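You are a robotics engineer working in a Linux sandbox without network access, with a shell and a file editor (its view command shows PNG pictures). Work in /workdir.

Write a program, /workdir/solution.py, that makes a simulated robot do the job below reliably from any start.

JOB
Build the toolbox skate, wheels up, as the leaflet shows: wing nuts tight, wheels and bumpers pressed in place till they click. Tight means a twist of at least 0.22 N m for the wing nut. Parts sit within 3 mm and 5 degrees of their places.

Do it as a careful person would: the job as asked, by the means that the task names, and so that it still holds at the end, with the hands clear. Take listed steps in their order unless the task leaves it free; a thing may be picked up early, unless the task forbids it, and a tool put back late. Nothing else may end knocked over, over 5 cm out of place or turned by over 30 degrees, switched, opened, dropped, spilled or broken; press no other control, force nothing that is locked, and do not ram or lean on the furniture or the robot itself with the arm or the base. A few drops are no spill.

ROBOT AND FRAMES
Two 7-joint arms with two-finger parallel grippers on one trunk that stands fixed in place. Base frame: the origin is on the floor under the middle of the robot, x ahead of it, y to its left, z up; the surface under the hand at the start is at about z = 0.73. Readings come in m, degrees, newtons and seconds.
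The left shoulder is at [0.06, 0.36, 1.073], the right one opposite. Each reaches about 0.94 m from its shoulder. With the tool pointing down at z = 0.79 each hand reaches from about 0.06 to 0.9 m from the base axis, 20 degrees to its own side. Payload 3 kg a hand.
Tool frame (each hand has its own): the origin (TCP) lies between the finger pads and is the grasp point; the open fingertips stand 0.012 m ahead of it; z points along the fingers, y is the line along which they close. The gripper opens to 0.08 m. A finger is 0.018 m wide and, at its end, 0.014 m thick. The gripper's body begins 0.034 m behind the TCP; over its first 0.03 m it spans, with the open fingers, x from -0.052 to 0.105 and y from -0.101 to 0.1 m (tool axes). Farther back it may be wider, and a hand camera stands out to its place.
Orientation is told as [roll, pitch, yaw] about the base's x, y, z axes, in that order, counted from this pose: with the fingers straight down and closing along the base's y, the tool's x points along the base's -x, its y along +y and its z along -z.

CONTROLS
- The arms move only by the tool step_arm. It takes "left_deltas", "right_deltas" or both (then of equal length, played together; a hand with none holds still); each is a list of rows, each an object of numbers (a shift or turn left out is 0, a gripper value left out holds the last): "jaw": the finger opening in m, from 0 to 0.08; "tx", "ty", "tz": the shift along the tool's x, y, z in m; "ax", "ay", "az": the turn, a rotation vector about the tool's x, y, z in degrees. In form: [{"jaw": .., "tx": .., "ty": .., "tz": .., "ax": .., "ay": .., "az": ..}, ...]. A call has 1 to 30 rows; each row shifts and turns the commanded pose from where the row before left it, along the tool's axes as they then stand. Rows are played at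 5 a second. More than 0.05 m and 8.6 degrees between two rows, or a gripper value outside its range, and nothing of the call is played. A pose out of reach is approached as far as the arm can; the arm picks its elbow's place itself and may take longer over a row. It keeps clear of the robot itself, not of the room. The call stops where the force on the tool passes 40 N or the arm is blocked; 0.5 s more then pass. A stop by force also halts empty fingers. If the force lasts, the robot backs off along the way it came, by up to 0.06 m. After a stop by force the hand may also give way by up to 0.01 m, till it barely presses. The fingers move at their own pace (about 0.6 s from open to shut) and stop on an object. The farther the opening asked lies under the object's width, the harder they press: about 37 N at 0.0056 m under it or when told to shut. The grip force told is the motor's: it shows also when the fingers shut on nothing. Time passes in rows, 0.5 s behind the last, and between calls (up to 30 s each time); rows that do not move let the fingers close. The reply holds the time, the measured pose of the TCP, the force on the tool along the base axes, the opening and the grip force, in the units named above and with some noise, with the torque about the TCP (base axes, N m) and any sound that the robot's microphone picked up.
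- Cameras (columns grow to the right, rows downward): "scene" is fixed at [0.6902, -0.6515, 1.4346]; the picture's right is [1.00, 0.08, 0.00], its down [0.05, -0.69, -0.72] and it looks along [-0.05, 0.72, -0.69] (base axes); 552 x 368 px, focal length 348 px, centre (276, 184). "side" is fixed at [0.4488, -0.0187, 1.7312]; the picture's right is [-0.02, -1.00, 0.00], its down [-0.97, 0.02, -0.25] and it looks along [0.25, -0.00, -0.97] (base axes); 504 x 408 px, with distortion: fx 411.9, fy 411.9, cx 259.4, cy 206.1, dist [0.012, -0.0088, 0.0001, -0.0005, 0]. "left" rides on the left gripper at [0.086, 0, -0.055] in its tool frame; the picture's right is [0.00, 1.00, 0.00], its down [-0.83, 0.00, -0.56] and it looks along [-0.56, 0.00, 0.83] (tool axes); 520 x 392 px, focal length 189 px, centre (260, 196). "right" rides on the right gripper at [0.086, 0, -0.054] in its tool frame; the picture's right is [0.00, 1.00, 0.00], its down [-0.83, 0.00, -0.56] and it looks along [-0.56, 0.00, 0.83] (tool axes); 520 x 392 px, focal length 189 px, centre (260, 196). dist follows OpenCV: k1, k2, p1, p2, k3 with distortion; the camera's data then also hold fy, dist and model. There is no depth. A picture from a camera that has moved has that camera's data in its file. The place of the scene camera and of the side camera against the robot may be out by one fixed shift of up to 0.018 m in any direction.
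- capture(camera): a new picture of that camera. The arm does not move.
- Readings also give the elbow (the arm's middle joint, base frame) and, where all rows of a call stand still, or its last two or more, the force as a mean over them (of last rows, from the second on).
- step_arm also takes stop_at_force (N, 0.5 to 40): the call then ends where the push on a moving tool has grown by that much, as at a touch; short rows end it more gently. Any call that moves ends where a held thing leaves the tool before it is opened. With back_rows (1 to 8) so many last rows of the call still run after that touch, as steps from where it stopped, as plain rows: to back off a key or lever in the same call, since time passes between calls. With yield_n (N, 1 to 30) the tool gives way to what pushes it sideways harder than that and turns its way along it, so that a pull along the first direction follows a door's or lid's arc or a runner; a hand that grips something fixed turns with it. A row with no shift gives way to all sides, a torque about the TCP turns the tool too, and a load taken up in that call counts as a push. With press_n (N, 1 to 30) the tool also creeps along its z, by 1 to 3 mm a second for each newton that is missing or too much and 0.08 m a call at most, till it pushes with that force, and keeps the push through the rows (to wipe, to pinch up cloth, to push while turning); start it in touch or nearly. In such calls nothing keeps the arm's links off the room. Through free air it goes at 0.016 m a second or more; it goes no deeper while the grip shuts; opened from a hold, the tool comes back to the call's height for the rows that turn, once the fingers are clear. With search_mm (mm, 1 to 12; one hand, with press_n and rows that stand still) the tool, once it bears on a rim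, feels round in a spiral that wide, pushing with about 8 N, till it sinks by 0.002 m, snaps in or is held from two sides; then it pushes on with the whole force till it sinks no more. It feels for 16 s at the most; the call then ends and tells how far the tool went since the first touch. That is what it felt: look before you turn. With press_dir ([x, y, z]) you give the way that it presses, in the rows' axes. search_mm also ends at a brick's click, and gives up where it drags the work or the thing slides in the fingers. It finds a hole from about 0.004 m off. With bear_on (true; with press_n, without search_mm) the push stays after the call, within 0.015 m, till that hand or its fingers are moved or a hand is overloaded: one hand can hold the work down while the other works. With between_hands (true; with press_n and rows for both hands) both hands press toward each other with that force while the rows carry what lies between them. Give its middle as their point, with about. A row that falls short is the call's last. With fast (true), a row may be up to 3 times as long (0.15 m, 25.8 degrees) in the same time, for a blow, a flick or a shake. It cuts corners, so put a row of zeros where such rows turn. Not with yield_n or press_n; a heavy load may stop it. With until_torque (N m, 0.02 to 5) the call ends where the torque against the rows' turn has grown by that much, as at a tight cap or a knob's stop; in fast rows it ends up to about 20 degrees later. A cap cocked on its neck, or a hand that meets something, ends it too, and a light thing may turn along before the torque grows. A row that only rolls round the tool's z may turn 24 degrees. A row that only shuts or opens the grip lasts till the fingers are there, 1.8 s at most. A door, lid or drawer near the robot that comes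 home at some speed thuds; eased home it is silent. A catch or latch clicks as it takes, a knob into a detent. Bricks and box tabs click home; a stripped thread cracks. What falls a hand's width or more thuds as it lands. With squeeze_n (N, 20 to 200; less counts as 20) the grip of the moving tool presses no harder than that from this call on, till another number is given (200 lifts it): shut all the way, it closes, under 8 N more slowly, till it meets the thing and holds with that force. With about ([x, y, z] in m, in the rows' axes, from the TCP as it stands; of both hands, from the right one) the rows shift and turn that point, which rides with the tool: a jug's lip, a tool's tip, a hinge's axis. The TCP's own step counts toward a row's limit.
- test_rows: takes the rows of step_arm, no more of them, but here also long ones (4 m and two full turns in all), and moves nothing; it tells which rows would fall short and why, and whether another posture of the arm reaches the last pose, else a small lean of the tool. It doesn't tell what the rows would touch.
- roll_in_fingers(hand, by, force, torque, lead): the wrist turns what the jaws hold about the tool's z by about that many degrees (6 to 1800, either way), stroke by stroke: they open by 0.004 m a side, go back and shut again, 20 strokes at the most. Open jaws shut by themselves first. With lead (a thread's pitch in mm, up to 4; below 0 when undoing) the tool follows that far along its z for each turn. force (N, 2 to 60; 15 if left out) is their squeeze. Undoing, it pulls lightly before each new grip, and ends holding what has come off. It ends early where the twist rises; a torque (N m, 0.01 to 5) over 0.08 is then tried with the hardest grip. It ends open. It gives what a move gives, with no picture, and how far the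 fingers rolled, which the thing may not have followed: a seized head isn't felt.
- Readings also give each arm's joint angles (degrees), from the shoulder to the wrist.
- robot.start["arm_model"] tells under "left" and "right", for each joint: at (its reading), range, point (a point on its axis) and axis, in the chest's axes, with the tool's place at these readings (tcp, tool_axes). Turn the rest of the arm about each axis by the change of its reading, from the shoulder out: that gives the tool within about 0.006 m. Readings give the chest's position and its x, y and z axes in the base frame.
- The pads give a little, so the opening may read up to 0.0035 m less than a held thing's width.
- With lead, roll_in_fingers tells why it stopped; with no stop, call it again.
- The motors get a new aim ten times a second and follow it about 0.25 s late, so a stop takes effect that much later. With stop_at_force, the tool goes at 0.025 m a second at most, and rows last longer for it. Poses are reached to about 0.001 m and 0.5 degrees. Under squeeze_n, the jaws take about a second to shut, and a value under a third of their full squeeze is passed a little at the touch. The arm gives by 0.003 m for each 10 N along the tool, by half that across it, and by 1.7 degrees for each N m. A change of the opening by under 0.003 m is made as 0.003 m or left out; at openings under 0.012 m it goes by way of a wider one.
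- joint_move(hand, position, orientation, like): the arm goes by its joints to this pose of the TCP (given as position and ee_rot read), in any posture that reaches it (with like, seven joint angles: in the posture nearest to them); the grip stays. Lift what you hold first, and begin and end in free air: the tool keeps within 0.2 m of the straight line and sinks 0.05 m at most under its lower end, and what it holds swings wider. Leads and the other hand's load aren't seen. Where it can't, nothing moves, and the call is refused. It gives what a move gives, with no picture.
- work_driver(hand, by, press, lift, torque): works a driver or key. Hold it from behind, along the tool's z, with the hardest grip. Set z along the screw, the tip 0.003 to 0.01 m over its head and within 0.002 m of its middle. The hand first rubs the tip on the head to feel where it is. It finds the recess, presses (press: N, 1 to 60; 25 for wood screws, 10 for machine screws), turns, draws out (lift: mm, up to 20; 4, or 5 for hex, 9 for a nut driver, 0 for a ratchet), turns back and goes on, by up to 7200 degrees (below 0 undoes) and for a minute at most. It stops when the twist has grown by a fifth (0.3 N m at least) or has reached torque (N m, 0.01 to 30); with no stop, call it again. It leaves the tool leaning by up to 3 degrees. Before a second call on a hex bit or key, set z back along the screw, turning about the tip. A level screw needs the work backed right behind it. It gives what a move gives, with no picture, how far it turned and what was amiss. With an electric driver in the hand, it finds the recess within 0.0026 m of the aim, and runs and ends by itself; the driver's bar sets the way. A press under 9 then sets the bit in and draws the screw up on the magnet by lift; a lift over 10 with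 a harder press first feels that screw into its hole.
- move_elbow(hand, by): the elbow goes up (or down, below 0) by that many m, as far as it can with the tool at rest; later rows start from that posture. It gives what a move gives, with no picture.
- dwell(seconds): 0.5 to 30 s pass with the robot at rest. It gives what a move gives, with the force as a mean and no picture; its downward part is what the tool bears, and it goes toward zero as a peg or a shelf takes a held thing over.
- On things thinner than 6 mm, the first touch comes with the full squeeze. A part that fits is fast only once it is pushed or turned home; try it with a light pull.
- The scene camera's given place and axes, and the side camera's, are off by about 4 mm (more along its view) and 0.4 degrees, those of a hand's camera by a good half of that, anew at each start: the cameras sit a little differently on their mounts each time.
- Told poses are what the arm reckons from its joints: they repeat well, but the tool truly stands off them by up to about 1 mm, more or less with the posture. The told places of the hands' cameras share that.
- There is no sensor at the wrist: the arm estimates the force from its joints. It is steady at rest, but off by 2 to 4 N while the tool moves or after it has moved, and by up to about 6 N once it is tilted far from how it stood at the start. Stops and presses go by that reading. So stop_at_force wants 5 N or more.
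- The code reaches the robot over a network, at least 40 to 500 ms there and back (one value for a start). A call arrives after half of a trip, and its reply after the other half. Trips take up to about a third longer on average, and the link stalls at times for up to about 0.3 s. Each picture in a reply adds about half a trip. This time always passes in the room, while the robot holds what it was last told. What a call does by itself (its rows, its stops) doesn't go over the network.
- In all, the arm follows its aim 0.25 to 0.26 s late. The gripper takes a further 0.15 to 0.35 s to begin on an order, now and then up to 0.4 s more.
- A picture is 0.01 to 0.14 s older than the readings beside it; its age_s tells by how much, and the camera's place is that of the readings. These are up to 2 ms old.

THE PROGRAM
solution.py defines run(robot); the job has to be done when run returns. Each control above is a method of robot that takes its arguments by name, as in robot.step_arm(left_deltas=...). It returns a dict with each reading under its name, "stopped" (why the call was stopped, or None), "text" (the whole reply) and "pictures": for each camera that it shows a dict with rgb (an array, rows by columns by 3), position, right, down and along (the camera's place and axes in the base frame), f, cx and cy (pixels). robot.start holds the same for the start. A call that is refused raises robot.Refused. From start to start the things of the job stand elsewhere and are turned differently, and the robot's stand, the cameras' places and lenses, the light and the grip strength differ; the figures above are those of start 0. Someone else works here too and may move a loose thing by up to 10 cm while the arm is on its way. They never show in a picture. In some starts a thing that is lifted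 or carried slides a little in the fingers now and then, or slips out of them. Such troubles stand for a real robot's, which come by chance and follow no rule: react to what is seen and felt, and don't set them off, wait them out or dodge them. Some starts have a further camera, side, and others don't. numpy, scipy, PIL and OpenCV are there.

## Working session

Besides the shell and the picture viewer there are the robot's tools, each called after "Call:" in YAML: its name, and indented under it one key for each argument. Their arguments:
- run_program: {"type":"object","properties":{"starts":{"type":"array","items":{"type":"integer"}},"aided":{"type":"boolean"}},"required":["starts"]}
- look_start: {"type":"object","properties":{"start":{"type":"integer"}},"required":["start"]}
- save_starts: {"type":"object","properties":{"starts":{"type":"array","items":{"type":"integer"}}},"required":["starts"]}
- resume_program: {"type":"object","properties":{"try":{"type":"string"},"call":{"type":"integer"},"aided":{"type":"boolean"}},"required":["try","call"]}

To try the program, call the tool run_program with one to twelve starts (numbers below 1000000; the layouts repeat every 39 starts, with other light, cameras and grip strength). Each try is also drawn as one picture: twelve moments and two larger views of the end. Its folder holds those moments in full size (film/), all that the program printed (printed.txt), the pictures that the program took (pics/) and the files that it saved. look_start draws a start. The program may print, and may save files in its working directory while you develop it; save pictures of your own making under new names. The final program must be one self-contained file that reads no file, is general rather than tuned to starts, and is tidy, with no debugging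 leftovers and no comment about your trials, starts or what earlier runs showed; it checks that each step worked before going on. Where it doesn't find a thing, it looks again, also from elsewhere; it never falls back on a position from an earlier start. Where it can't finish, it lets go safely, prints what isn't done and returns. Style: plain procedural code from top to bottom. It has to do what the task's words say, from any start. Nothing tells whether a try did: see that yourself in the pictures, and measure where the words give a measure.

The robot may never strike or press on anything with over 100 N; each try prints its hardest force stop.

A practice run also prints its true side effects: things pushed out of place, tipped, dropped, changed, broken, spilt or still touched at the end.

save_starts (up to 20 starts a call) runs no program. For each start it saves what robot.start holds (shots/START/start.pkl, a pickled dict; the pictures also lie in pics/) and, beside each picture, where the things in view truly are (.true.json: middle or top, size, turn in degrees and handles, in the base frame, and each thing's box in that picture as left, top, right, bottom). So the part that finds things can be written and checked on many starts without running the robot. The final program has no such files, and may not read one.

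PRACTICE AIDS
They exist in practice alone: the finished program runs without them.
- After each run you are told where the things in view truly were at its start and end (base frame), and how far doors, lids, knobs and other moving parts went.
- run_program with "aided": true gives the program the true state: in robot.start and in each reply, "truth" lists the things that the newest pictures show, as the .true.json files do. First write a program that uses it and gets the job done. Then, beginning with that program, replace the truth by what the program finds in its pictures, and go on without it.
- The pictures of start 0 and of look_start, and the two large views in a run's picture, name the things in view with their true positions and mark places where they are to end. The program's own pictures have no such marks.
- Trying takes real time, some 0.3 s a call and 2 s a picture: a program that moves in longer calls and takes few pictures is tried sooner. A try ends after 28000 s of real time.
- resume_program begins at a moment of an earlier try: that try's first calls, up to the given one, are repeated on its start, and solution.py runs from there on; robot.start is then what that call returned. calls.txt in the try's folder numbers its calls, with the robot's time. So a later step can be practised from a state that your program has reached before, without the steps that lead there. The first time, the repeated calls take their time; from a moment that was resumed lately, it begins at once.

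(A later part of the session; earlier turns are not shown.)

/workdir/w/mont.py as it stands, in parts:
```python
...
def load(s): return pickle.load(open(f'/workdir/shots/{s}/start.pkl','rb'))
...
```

```bash
cd /workdir; cat > w/base.py <<'E'
import numpy as np, cv2, pickle, json, os
from scipy.spatial.transform import Rotation as Rot
R0=np.diag([-1.,1,-1])
S={}
def rot(rpy): return Rot.from_euler('xyz',rpy,degrees=True).as_matrix()@R0
def rpy(R): return Rot.from_matrix(R@R0).as_euler('xyz',degrees=True)
def pose(h,r=None):
    r=r or S['r']; return np.array(r[h+'_position'],float),rot(r[h+'_ee_rot'])
def rows_to(p,R,p1,R1,step=0.045,astep=8.0,nmin=1):
    rv=Rot.from_matrix(R.T@R1).as_rotvec(degrees=True)
    n=int(max(nmin,np.ceil(np.linalg.norm(p1-p)/step),np.ceil(np.linalg.norm(rv)/astep)))
    out=[];Rc=R.copy();dR=Rot.from_rotvec(rv/n,degrees=True).as_matrix()
    for i in range(n):
        t=Rc.T@(p1-p)/n
        out.append(dict(tx=float(t[0]),ty=float(t[1]),tz=float(t[2]),ax=float(rv[0]/n),ay=float(rv[1]/n),az=float(rv[2]/n)))
        Rc=Rc@dR
    return out
def step(h,rows,**k):
    r=S['robot'].step_arm(**{h+'_deltas':rows},**k);S['r']=r;return r
def go(h,p1,R1=None,jaw=None,step_=0.045,**k):
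    p,R=pose(h)
    if R1 is None:R1=R
    rows=rows_to(p,R,np.array(p1,float),R1,step_)
    if jaw is not None: rows[0]['jaw']=jaw
    for i in range(0,len(rows),30):
        r=step(h,rows[i:i+30],**k)
        if r['stopped']: print('STOP',r['stopped']);break
    return r
def snap(cam,name):
    r=S['robot'].capture(camera=cam)
    p=r['pictures'][cam]
    pickle.dump({'pic':p,'r':{k:v for k,v in r.items() if k!='pictures'},'last':{k:v for k,v in S['r'].items() if k!='pictures'}},open(name+'.pkl','wb'))
    cv2.imwrite(name+'.png',p['rgb'][...,::-1]);return r
CAMOFF=np.array([0.086,0,-0.055]);CAMDIR=np.array([-0.5624,0,0.8269])
def look(h,target,dist,R):
    c=np.array(target)-dist*(R@CAMDIR)
    return go(h,c-R@CAMOFF,R)
def ray(p,u,v):
    return np.array(p['along'])+(u-p['cx'])/p['f']*np.array(p['right'])+(v-p['cy'])/p['f']*np.array(p['down'])
def onz(p,u,v,z):
    d=ray(p,u,v);o=np.array(p['position']);return o+d*(z-o[2])/d[2]
def tri(obs):
    A=np.zeros((3,3));b=np.zeros(3)
    for p,u,v in obs:
        d=ray(p,u,v);d/=np.linalg.norm(d);M=np.eye(3)-np.outer(d,d);A+=M;b+=M@np.array(p['position'])
    return np.linalg.solve(A,b)
def proj(p,X):
    d=np.array(X)-np.array(p['position']);z=d@np.array(p['along'])
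    return np.stack([p['cx']+p['f']*(d@np.array(p['right']))/z,p['cy']+p['f']*(d@np.array(p['down']))/z],-1)
E
cd w; python3 -c "
from base import *
d=pickle.load(open('../shots/0/start.pkl','rb'))['pictures']
sc,sd=d['scene'],d['side']
print(tri([(sc,432,69),(sd,113,21)]),tri([(sc,485,171),(sd,327,20)]),onz(sd,141,140,.73),onz(sd,305,140,.73),onz(sc,377,251,.73))
for uv in [(259,153),(308,154),(306,244),(246,241)]: print(onz(sc,*uv,.738))
"
```

```text
[1.04254129 0.27408516 1.00551994] [ 1.02222507 -0.16495339  1.02426157] [0.89674644 0.28433334 0.73      ] [ 0.88934423 -0.14598469  0.73      ] [ 0.89783713 -0.13494081  0.73      ]
[0.57092956 0.21150208 0.738     ]
[0.72658002 0.21815309 0.738     ]
[ 0.72484619 -0.13296151  0.738     ]
[ 0.5770765  -0.13499411  0.738     ]
```

```bash
cd /workdir; cat w/base.py > solution.py; cat >> solution.py <<'E'
def run(robot):
    S['robot']=robot;S['r']=robot.start
    r=go('left',[0.45,0.45,1.05]); print(r['text']); print(list(r['pictures']))
    n=np.array([-0.9,0,0.44])
    i=0
    R=rot([0,-25,0])
    for (y,s) in [(0.06,.5),(0.19,.68),(0.1,.68),(0.0,.68),(-0.09,.68),(0.19,.25),(0.1,.25),(0.0,.25),(-0.09,.25)]:
        t=np.array([0.895+0.14*s,y,0.73+0.285*s])
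        r=look('right',t,0.25 if i==0 else 0.16,rot([0,-22,0]) if s>.3 else rot([0,-15,0]))
        print(i,r['right_position'],r['right_ee_rot'],r['stopped'])
        snap('right',f'leaf{i}');i+=1
    go('right',[0.65,0.04,0.95],rot([0,0,0]))
    for j,(t,d,e) in enumerate([([0.65,0.04,.735],.25,[0,30,0]),([0.65,0.14,.735],.16,[0,0,0]),([0.65,-0.06,.735],.16,[0,0,0]),([0.508,0.025,.74],.16,[0,0,0]),([0.508,0.025,.74],.16,[0,0,70]),([0.51,-0.11,.74],.14,[0,0,0]),([0.425,-0.099,.74],.14,[0,0,0]),([0.825,-0.1,.75],.16,[0,0,0])]):
        r=look('right',t,d,rot(e))
        print(j,r['right_position'],r['right_ee_rot'],r['stopped'])
        snap('right',f'obj{j}')
E
```

```text
(no output)
```

Call:
run_program:
  starts: [0]
  aided: true

```text
start 0: the program ran to its end; ended at 45 s after 36 calls; force stops 0; side effects: none; picture: runs/003_start0/film.png
truly, at the start (base frame, m): wheel fork middle [0.817, 0.33, 0.751], turned 14.0 degrees; wheel fork middle [0.508, 0.025, 0.751], turned -15.0 degrees; wheel fork middle [0.571, 0.301, 0.751], turned 173.0 degrees; wheel fork middle [0.653, 0.303, 0.751], turned 26.0 degrees; wing nut middle [0.529, -0.132, 0.739], turned -15.0 degrees; wing nut middle [0.891, -0.244, 0.739], turned 138.0 degrees; wing nut middle [0.499, -0.08, 0.739], turned -167.0 degrees; wing nut middle [0.756, -0.184, 0.739], turned 133.0 degrees; skate wheel middle [0.786, 0.222, 0.75], turned 73.0 degrees; skate wheel middle [0.819, 0.072, 0.76], turned -89.0 degrees; skate wheel middle [0.829, -0.137, 0.75], turned -110.0 degrees; skate wheel middle [0.821, -0.068, 0.76], turned -89.0 degrees; corner bumper middle [0.728, -0.335, 0.737], turned -17.0 degrees; corner bumper middle [0.425, -0.099, 0.737], turned 170.0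 degrees; corner bumper middle [0.543, -0.222, 0.737], turned 166.0 degrees; corner bumper middle [0.793, -0.243, 0.737], turned -131.0 degrees
truly, at the end (base frame, m): wheel fork middle [0.817, 0.33, 0.751], turned 14.0 degrees; wheel fork middle [0.508, 0.025, 0.751], turned -15.0 degrees; wheel fork middle [0.571, 0.301, 0.751], turned 173.0 degrees; wheel fork middle [0.653, 0.303, 0.751], turned 26.0 degrees; wing nut middle [0.529, -0.132, 0.739], turned -15.0 degrees; wing nut middle [0.891, -0.244, 0.739], turned 138.0 degrees; wing nut middle [0.499, -0.08, 0.739], turned -167.0 degrees; wing nut middle [0.756, -0.184, 0.739], turned 133.0 degrees; skate wheel middle [0.786, 0.222, 0.75], turned 73.0 degrees; skate wheel middle [0.819, 0.072, 0.76], turned -89.0 degrees; skate wheel middle [0.829, -0.137, 0.75], turned -110.0 degrees; skate wheel middle [0.821, -0.068, 0.76], turned -89.0 degrees; corner bumper middle [0.728, -0.335, 0.737], turned -17.0 degrees; corner bumper middle [0.425, -0.099, 0.737], turned 170.0 degrees; corner bumper middle [0.543, -0.222, 0.737], turned 166.0 degrees; corner bumper middle [0.793, -0.243, 0.737], turned -131.0 degrees
time_s: 1.9
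left_position: [0.4495, 0.4503, 1.0498]
left_ee_rot: [-0.2, -0.1, -0.1]
left_force: [1.2, -1.3, 0.3]
left_torque: [0.17, -0.02, -0.04]
left_gripper_width: 0.08
left_finger_force: 0.2
left_joint angles: [-3.4, -24.9, -9.3, 147.2, -4.4, 57.4, -9.5]
left_elbow: [-0.0002, 0.3701, 1.3939]
right_position: [0.4931, -0.2193, 1.0209]
right_ee_rot: [0.0, 0.0, 0.0]
right_force: [1.3, 1.6, -0.3]
right_torque: [-0.16, 0.17, 0.11]
right_gripper_width: 0.08
right_finger_force: 0.1
right_joint angles: [11.0, -12.3, 6.9, 140.2, 1.9, 52.0, 16.6]
right_elbow: [0.0701, -0.348, 1.3989]
left joints allow a turn about the tool's z of: [240.0, -180.0]
chest position: [0.0002, -0.0001, 1.073]
chest axes: [[1.0, 0.0001, -0.0002], [-0.0001, 1.0, 0.0001], [0.0002, -0.0001, 1.0]]
[]
0 [0.824, 0.035, 0.9953] [0.2, -20.0, 0.1] None
1 [0.8241, 0.035, 0.9954] [0.2, -20.0, 0.1] None
2 [0.8241, 0.035, 0.9954] [0.2, -20.0, 0.1] None
3 [0.8241, 0.035, 0.9955] [0.2, -20.0, 0.1] None
4 [0.8272, 0.0307, 0.9946] [0.3, -20.1, 0.1] None
5 [0.8265, 0.0317, 0.9942] [0.3, -20.1, 0.1] None
6 [0.8264, 0.0316, 0.993] [0.2, -20.0, 0.1] None
7 [0.8265, 0.0314, 0.992] [0.2, -20.0, 0.1] None
8 [0.8358, 0.0148, 0.9776] [0.2, -19.5, 0.1] None
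0 [0.6717, 0.0402, 0.906] [0.0, 23.0, 0.0] None
1 [0.645, 0.1406, 0.8131] [0.1, 0.2, 0.1] None
2 [0.6462, -0.0606, 0.8121] [0.3, 0.1, 0.2] None
3 [0.5039, 0.0257, 0.8165] [-0.2, -0.5, 0.0] None
4 [0.5071, 0.0219, 0.8176] [0.1, 0.3, 69.9] None
5 [0.5167, -0.1105, 0.8001] [0.3, -0.2, -0.3] None
6 [0.4321, -0.0993, 0.8013] [-0.2, 0.2, 0.3] None
7 [0.8212, -0.1011, 0.8268] [0.1, 0.2, -0.1] None
```

```bash
cd /workdir; ls runs/003_start0 runs/003_start0/*/ | head -80; cat runs/003_start0/calls.txt | head -5; cat > w/up.py <<'E'
import sys,cv2,numpy as np
# up.py out cols scale file[:x0,y0,x1,y1] ...
out,cols,sc=sys.argv[1],int(sys.argv[2]),float(sys.argv[3])
ims=[]
for a in sys.argv[4:]:
    f,*c=a.split(':');im=cv2.imread(f)
    if c:
        x0,y0,x1,y1=map(int,c[0].split(','));im=im[y0:y1,x0:x1]
    ims.append(cv2.resize(im,None,fx=sc,fy=sc,interpolation=cv2.INTER_CUBIC))
H=max(i.shape[0] for i in ims);W=max(i.shape[1] for i in ims)
ims=[cv2.copyMakeBorder(i,0,H-i.shape[0],0,W-i.shape[1],0) for i in ims]
while len(ims)%cols: ims.append(ims[0]*0)
cv2.imwrite(out,np.vstack([np.hstack(ims[i:i+cols]) for i in range(0,len(ims),cols)]))
E
python3 - <<'E'
import cv2
im=cv2.imread('/workdir/runs/003_start0/leaf8.png')[::-1,::-1]
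cv2.imwrite('/workdir/w/m.png',cv2.resize(im,None,fx=2.5,fy=2.5,interpolation=cv2.INTER_CUBIC))
E
```

```text
runs/003_start0:
calls.txt
film
film.png
leaf0.pkl
leaf0.png
leaf1.pkl
leaf1.png
leaf2.pkl
leaf2.png
leaf3.pkl
leaf3.png
leaf4.pkl
leaf4.png
leaf5.pkl
leaf5.png
leaf6.pkl
leaf6.png
leaf7.pkl
leaf7.png
leaf8.pkl
leaf8.png
obj0.pkl
obj0.png
obj1.pkl
obj1.png
obj2.pkl
obj2.png
obj3.pkl
obj3.png
obj4.pkl
obj4.png
obj5.pkl
obj5.png
obj6.pkl
obj6.png
obj7.pkl
obj7.png
pics
printed.txt
solution.py

runs/003_start0/film/:
00_0s.png
01_6s.png
02_6s.png
03_11s.png
04_16s.png
05_23s.png
06_23s.png
07_28s.png
08_36s.png
09_41s.png
10_41s.png
11_45s.png

runs/003_start0/pics/:
000_left.json
000_left.png
000_right.json
000_right.png
000_scene.json
000_scene.png
000_side.json
000_side.png
004_right.json
004_right.png
006_right.json
006_right.png
008_right.json
008_right.png
011_right.json
011_right.png
013_right.json
013_right.png
015_right.json
015_right.png
018_right.json
018_right.png
020_right.json
1 1.9 s step_arm
2 5.6 s step_arm
3 6.0 s capture
4 7.3 s step_arm
5 7.7 s capture
```

View /workdir/w/m.png

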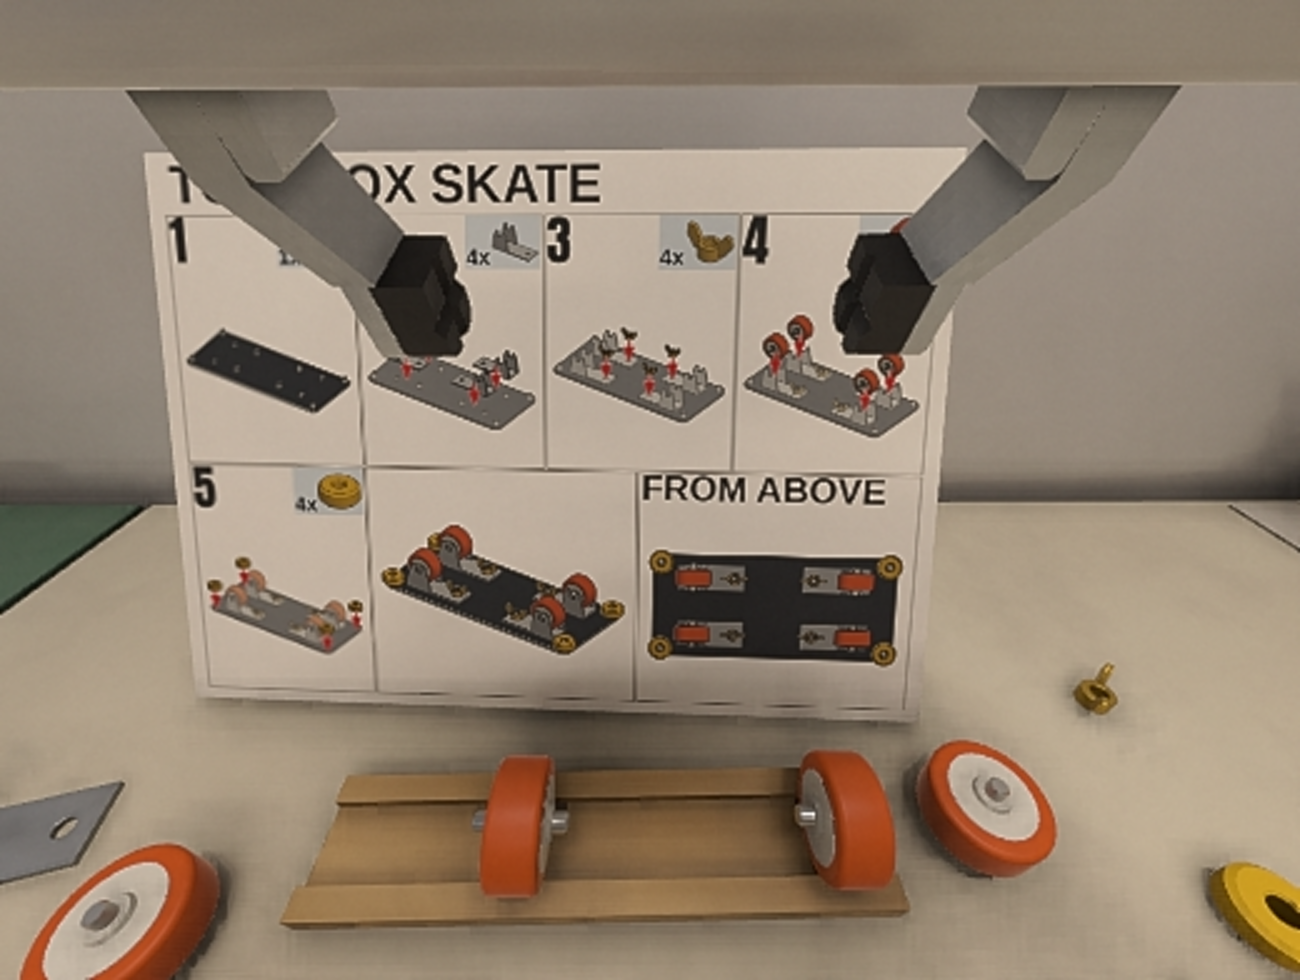

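```bash
cd /workdir/runs/003_start0; python3 ../../w/up.py ../../w/m.png 2 1.7 obj0.png obj1.png obj3.png obj4.png obj5.png obj7.png; python3 -c "
import pickle;d=pickle.load(open('obj3.pkl','rb'));print(d['r'].keys());print(d['r'].get('truth'))"|cut -c1-1500
```

```text
dict_keys(['stopped', 'text', 'taken', 'truth'])
[{'name': 'wheel fork', 'centre': [0.817, 0.33, 0.751], 'size': [0.036, 0.092, 0.043], 'yaw': 14.0, 'tilt': 0, 'foot_top_z': [0.73, 0.773]}, {'name': 'wheel fork', 'centre': [0.508, 0.025, 0.751], 'size': [0.036, 0.092, 0.043], 'yaw': -15.0, 'tilt': 0, 'foot_top_z': [0.73, 0.773]}, {'name': 'wheel fork', 'centre': [0.571, 0.301, 0.751], 'size': [0.036, 0.092, 0.043], 'yaw': 173.0, 'tilt': 0, 'foot_top_z': [0.73, 0.773]}, {'name': 'wheel fork', 'centre': [0.653, 0.303, 0.751], 'size': [0.036, 0.092, 0.043], 'yaw': 26.0, 'tilt': 0, 'foot_top_z': [0.73, 0.773]}, {'name': 'wing nut', 'centre': [0.529, -0.132, 0.739], 'size': [0.036, 0.017, 0.019], 'yaw': -15.0, 'tilt': 0, 'foot_top_z': [0.73, 0.749]}, {'name': 'wing nut', 'centre': [0.891, -0.244, 0.739], 'size': [0.036, 0.017, 0.019], 'yaw': 138.0, 'tilt': 0, 'foot_top_z': [0.73, 0.749]}, {'name': 'wing nut', 'centre': [0.499, -0.08, 0.739], 'size': [0.036, 0.017, 0.019], 'yaw': -167.0, 'tilt': 0, 'foot_top_z': [0.73, 0.749]}, {'name': 'wing nut', 'centre': [0.756, -0.184, 0.739], 'size': [0.036, 0.017, 0.019], 'yaw': 133.0, 'tilt': 0, 'foot_top_z': [0.73, 0.749]}, {'name': 'skate wheel', 'centre': [0.786, 0.222, 0.75], 'size': [0.04, 0.05, 0.05], 'yaw': 73.0, 'tilt': 90, 'foot_top_z': [0.73, 0.77]}, {'name': 'skate wheel', 'centre': [0.819, 0.072, 0.76], 'size': [0.04, 0.05, 0.05], 'yaw': -89.0, 'tilt': 4, 'foot_top_z': [0.734, 0.787]}, {'name': 'skate wheel', 'centre': [0.829, -0.137, 0.75], 'size': [0.04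, 0.05, 0.05], 'yaw': 
```

View /workdir/w/m.png

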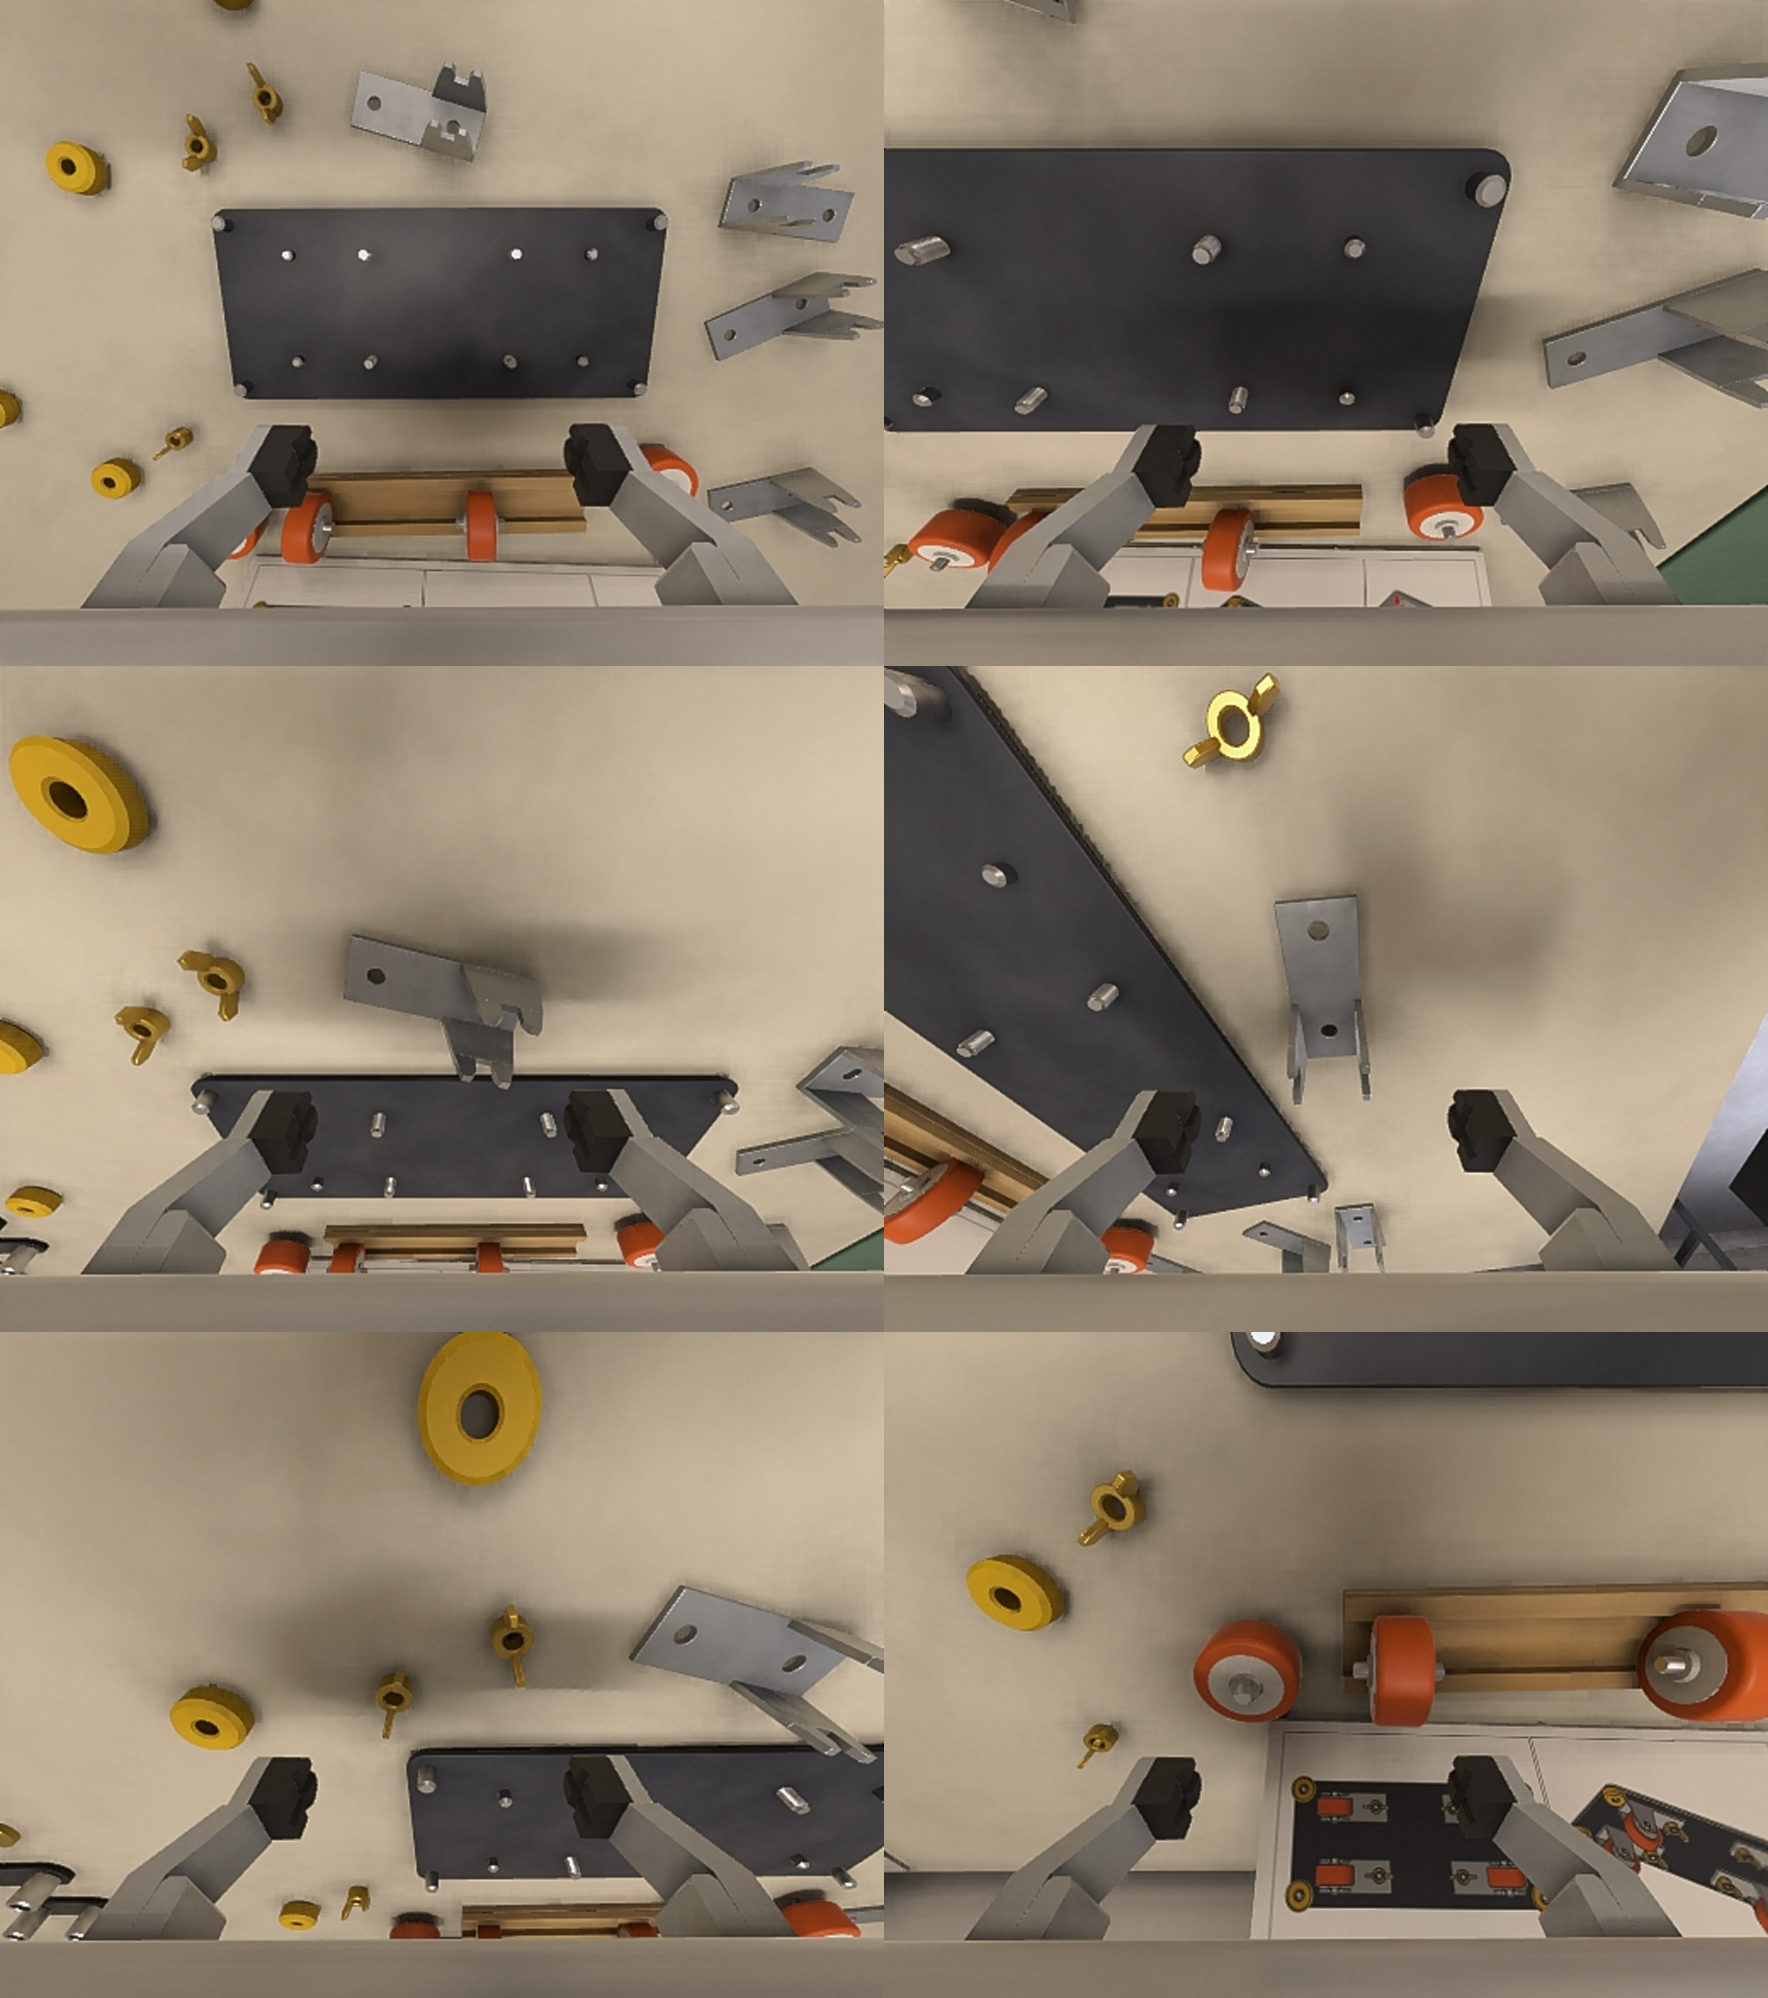

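```bash
cd /workdir; cat w/base.py > solution.py; cat >> solution.py <<'E'
def run(robot):
    S['robot']=robot;S['r']=robot.start
    go('left',[0.45,0.45,1.05])
    # deck
    k=0
    for (t,d,e) in [([0.65,0.04,.735],.22,[0,20,0]),([0.65,0.04,.735],.22,[0,0,0]),([0.65,0.04,.735],.22,[0,15,60]),([0.65,0.04,.735],.22,[0,15,110]),([0.63,-0.04,.735],.2,[0,10,-60]),([0.63,-0.04,.735],.2,[0,0,-100]),([0.62,-0.05,.74],.14,[0,-15,0]),([0.62,-0.07,.74],.14,[0,-18,70])]:
        r=look('right',t,d,rot(e)); print(k,r['right_position'],r['right_ee_rot'],r['right_joint angles'])
        snap('right',f'deck{k}');k+=1
    k=0
    go('right',[0.5,0,0.9],rot([0,0,0]))
    for (t,d,e) in [([0.508,0.025,.745],.15,[0,-18,-15]),([0.508,0.025,.745],.15,[0,20,-15]),([0.508,0.025,.745],.15,[0,20,75]),([0.508,0.025,.745],.15,[0,-18,75]),([0.508,0.025,.745],.15,[0,0,30]),([0.508,0.025,.745],.15,[0,0,-60])]:
        r=look('right',t,d,rot(e)); print(k,r['right_position'],r['right_ee_rot'],r['right_joint angles'])
        snap('right',f'fork{k}');k+=1
    k=0
    for (t,d,e) in [([0.499,-0.1,.735],.13,[0,0,-77]),([0.499,-0.08,.735],.13,[0,-15,-77]),([0.48,-0.09,.735],.13,[0,-15,13]),([0.53,-0.1,.735],.13,[0,10,13]),([0.45,-0.1,.735],.14,[0,-15,60])]:
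        r=look('right',t,d,rot(e)); print(k,r['right_position'],r['right_ee_rot'],r['right_joint angles'])
        snap('right',f'nut{k}');k+=1
    go('right',[0.6,-0.15,0.9],rot([0,0,0]))
    k=0
    for (t,d,e) in [([0.825,-0.1,.75],.15,[0,-18,0]),([0.82,-0.068,.76],.15,[0,-10,0]),([0.82,-0.12,.75],.15,[0,-18,50])]:
        r=look('right',t,d,rot(e)); print(k,r['right_position'],r['right_ee_rot'],r['right_joint angles'])
        snap('right',f'wheel{k}');k+=1
    go('right',[0.5,-0.2,0.95],rot([0,0,0]))
    go('left',[0.5,0.12,0.95],rot([0,0,0]))
    r=look('right',[0.5,0.12,0.99],0.28,rot([0,-56,90]));print(r['text'])
    snap('right','hand0')
    go('left',[0.5,0.12,0.95],rot([0,0,90]),jaw=0.03)
    snap('right','hand1');snap('left','own1')
    go('left',[0.5,0.12,0.95],rot([0,0,0]),jaw=0.0)
    snap('left','own0')
    go('left',[0.5,0.12,0.95],rot([0,0,-90]),jaw=0.05)
    snap('right','hand2')
    r=robot.test_rows(left_deltas=[dict(tx=0,ty=0.5,tz=0.2)]);print(r)
    r=robot.test_rows(left_deltas=[dict(tx=0,ty=-0.5,tz=0.2),dict(az=300)]);print(r)
E
```

```text
(no output)
```

Call:
run_program:
  starts: [0]

```text
start 0: the program ran to its end; ended at 101 s after 60 calls; force stops 0; side effects: none; picture: runs/004_start0/film.png
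truly, at the start (base frame, m): wheel fork middle [0.817, 0.33, 0.751], turned 14.0 degrees; wheel fork middle [0.508, 0.025, 0.751], turned -15.0 degrees; wheel fork middle [0.571, 0.301, 0.751], turned 173.0 degrees; wheel fork middle [0.653, 0.303, 0.751], turned 26.0 degrees; wing nut middle [0.529, -0.132, 0.739], turned -15.0 degrees; wing nut middle [0.891, -0.244, 0.739], turned 138.0 degrees; wing nut middle [0.499, -0.08, 0.739], turned -167.0 degrees; wing nut middle [0.756, -0.184, 0.739], turned 133.0 degrees; skate wheel middle [0.786, 0.222, 0.75], turned 73.0 degrees; skate wheel middle [0.819, 0.072, 0.76], turned -89.0 degrees; skate wheel middle [0.829, -0.137, 0.75], turned -110.0 degrees; skate wheel middle [0.821, -0.068, 0.76], turned -89.0 degrees; corner bumper middle [0.728, -0.335, 0.737], turned -17.0 degrees; corner bumper middle [0.425, -0.099, 0.737], turned 170.0 degrees; corner bumper middle [0.543, -0.222, 0.737], turned 166.0 degrees; corner bumper middle [0.793, -0.243, 0.737], turned -131.0 degrees
truly, at the end (base frame, m): wheel fork middle [0.817, 0.33, 0.751], turned 14.0 degrees; wheel fork middle [0.508, 0.025, 0.751], turned -15.0 degrees; wheel fork middle [0.571, 0.301, 0.751], turned 173.0 degrees; wheel fork middle [0.653, 0.303, 0.751], turned 26.0 degrees; wing nut middle [0.529, -0.132, 0.739], turned -15.0 degrees; wing nut middle [0.891, -0.244, 0.739], turned 138.0 degrees; wing nut middle [0.499, -0.08, 0.739], turned -167.0 degrees; wing nut middle [0.756, -0.184, 0.739], turned 133.0 degrees; skate wheel middle [0.786, 0.222, 0.75], turned 73.0 degrees; skate wheel middle [0.819, 0.072, 0.76], turned -89.0 degrees; skate wheel middle [0.829, -0.137, 0.75], turned -110.0 degrees; skate wheel middle [0.821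, -0.068, 0.76], turned -89.0 degrees; corner bumper middle [0.728, -0.335, 0.737], turned -17.0 degrees; corner bumper middle [0.425, -0.099, 0.737], turned 170.0 degrees; corner bumper middle [0.543, -0.222, 0.737], turned 166.0 degrees; corner bumper middle [0.793, -0.243, 0.737], turned -131.0 degrees
[0.5033, 0.0063, 0.8116] [-0.5, -18.2, 74.9] [0.8, 34.0, 32.5, 129.5, -28.3, 9.1, -20.7]
4 [0.5089, 0.0253, 0.8132] [0.0, 0.3, 30.1] [21.2, 32.4, 19.1, 117.0, -18.2, 33.7, 22.7]
5 [0.5087, 0.0239, 0.8147] [0.2, 0.2, -60.2] [39.1, 30.1, 1.4, 118.2, -1.0, 31.5, 101.4]
0 [0.5022, -0.1132, 0.7877] [0.2, -0.2, -76.9] [33.2, 24.8, -3.5, 134.9, 3.5, 20.3, 103.7]
1 [0.4988, -0.0782, 0.7893] [-0.5, -14.8, -77.0] [60.2, 30.0, -23.7, 127.5, -2.8, 31.7, 118.1]
2 [0.4794, -0.0899, 0.7889] [-0.3, -15.4, 13.4] [43.7, 24.8, -14.1, 142.8, -28.7, -1.7, 47.1]
3 [0.5511, -0.0954, 0.7847] [0.2, 10.3, 12.9] [12.1, 34.3, 15.5, 116.4, -9.4, 40.8, 20.5]
4 [0.4452, -0.1079, 0.7958] [-0.2, -15.4, 60.3] [3.9, 22.5, 20.3, 149.8, -27.5, -3.7, -10.7]
0 [0.8057, -0.1, 0.8165] [0.1, -18.0, -0.2] [14.5, 55.3, 6.8, 76.8, -20.6, 32.4, 33.6]
1 [0.8095, -0.0686, 0.8289] [-0.2, -10.0, 0.2] [15.7, 61.3, 10.1, 61.4, -16.4, 49.4, 29.5]
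2 [0.8075, -0.1341, 0.816] [-0.1, -18.3, 50.4] [-6.5, 59.0, 29.0, 77.9, -21.7, 34.3, -27.2]
time_s: 86.5
left_position: [0.4993, 0.1199, 0.9502]
left_ee_rot: [0.0, 0.0, 0.0]
left_force: [-0.4, 0.4, 0.0]
left_torque: [-0.11, -0.17, -0.04]
left_gripper_width: 0.08
left_finger_force: 0.1
left_joint angles: [13.4, 2.1, 15.2, 135.7, -0.9, 42.2, 29.3]
left_elbow: [0.144, 0.3178, 1.3862]
right_position: [0.4996, -0.0665, 1.0298]
right_ee_rot: [-0.3, -56.5, 90.4]
right_force: [-0.9, -0.9, -2.4]
right_torque: [0.31, 0.03, -0.08]
right_gripper_width: 0.08
right_finger_force: 0.1
right_joint angles: [10.9, -3.7, 10.8, 137.9, 77.5, 53.1, -123.6]
right_elbow: [0.1171, -0.3329, 1.3941]
right joints allow a turn about the tool's z of: [240.0, -80.0]
chest position: [-0.0002, 0.0001, 1.073]
chest axes: [[1.0, 0.0, 0.0002], [0.0, 1.0, -0.0001], [-0.0002, 0.0001, 1.0]]
{'stopped': None, 'text': 'left hand would fall short: row 1 (row 1: the arm is stretched; short by 0.183 m and 0.0 degrees; no clear posture reaches the last pose from here)', 'left hand would fall short': 'row 1 (row 1: the arm is stretched; short by 0.183 m and 0.0 degrees; no clear posture reaches the last pose from here)', 'pictures': {}}
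{'stopped': None, 'text': "left hand would fall short: row 1, 2 (row 1: the arm would meet the robot's body; short by 0.017 m and 0.0 degrees; no clear posture reaches the last pose from here)", 'left hand would fall short': "row 1, 2 (row 1: the arm would meet the robot's body; short by 0.017 m and 0.0 degrees; no clear posture reaches the last pose from here)", 'pictures': {}}
```

```bash
cd /workdir/runs/004_start0; python3 ../../w/up.py ../../w/m.png 2 2 hand0.png:100,40,420,330 hand1.png:100,40,420,330 own1.png:100,100,420,392 own0.png:100,100,420,392; python3 ../../w/up.py ../../w/m2.png 3 3 fork0.png:170,110,350,270 fork1.png:170,110,350,270 fork2.png:170,110,350,270 fork3.png:170,110,350,270 nut0.png:170,110,350,270 nut1.png:170,110,350,270 nut2.png:170,110,350,270 wheel0.png:170,110,350,270 wheel2.png:170,110,350,270
```

```text
(no output)
```

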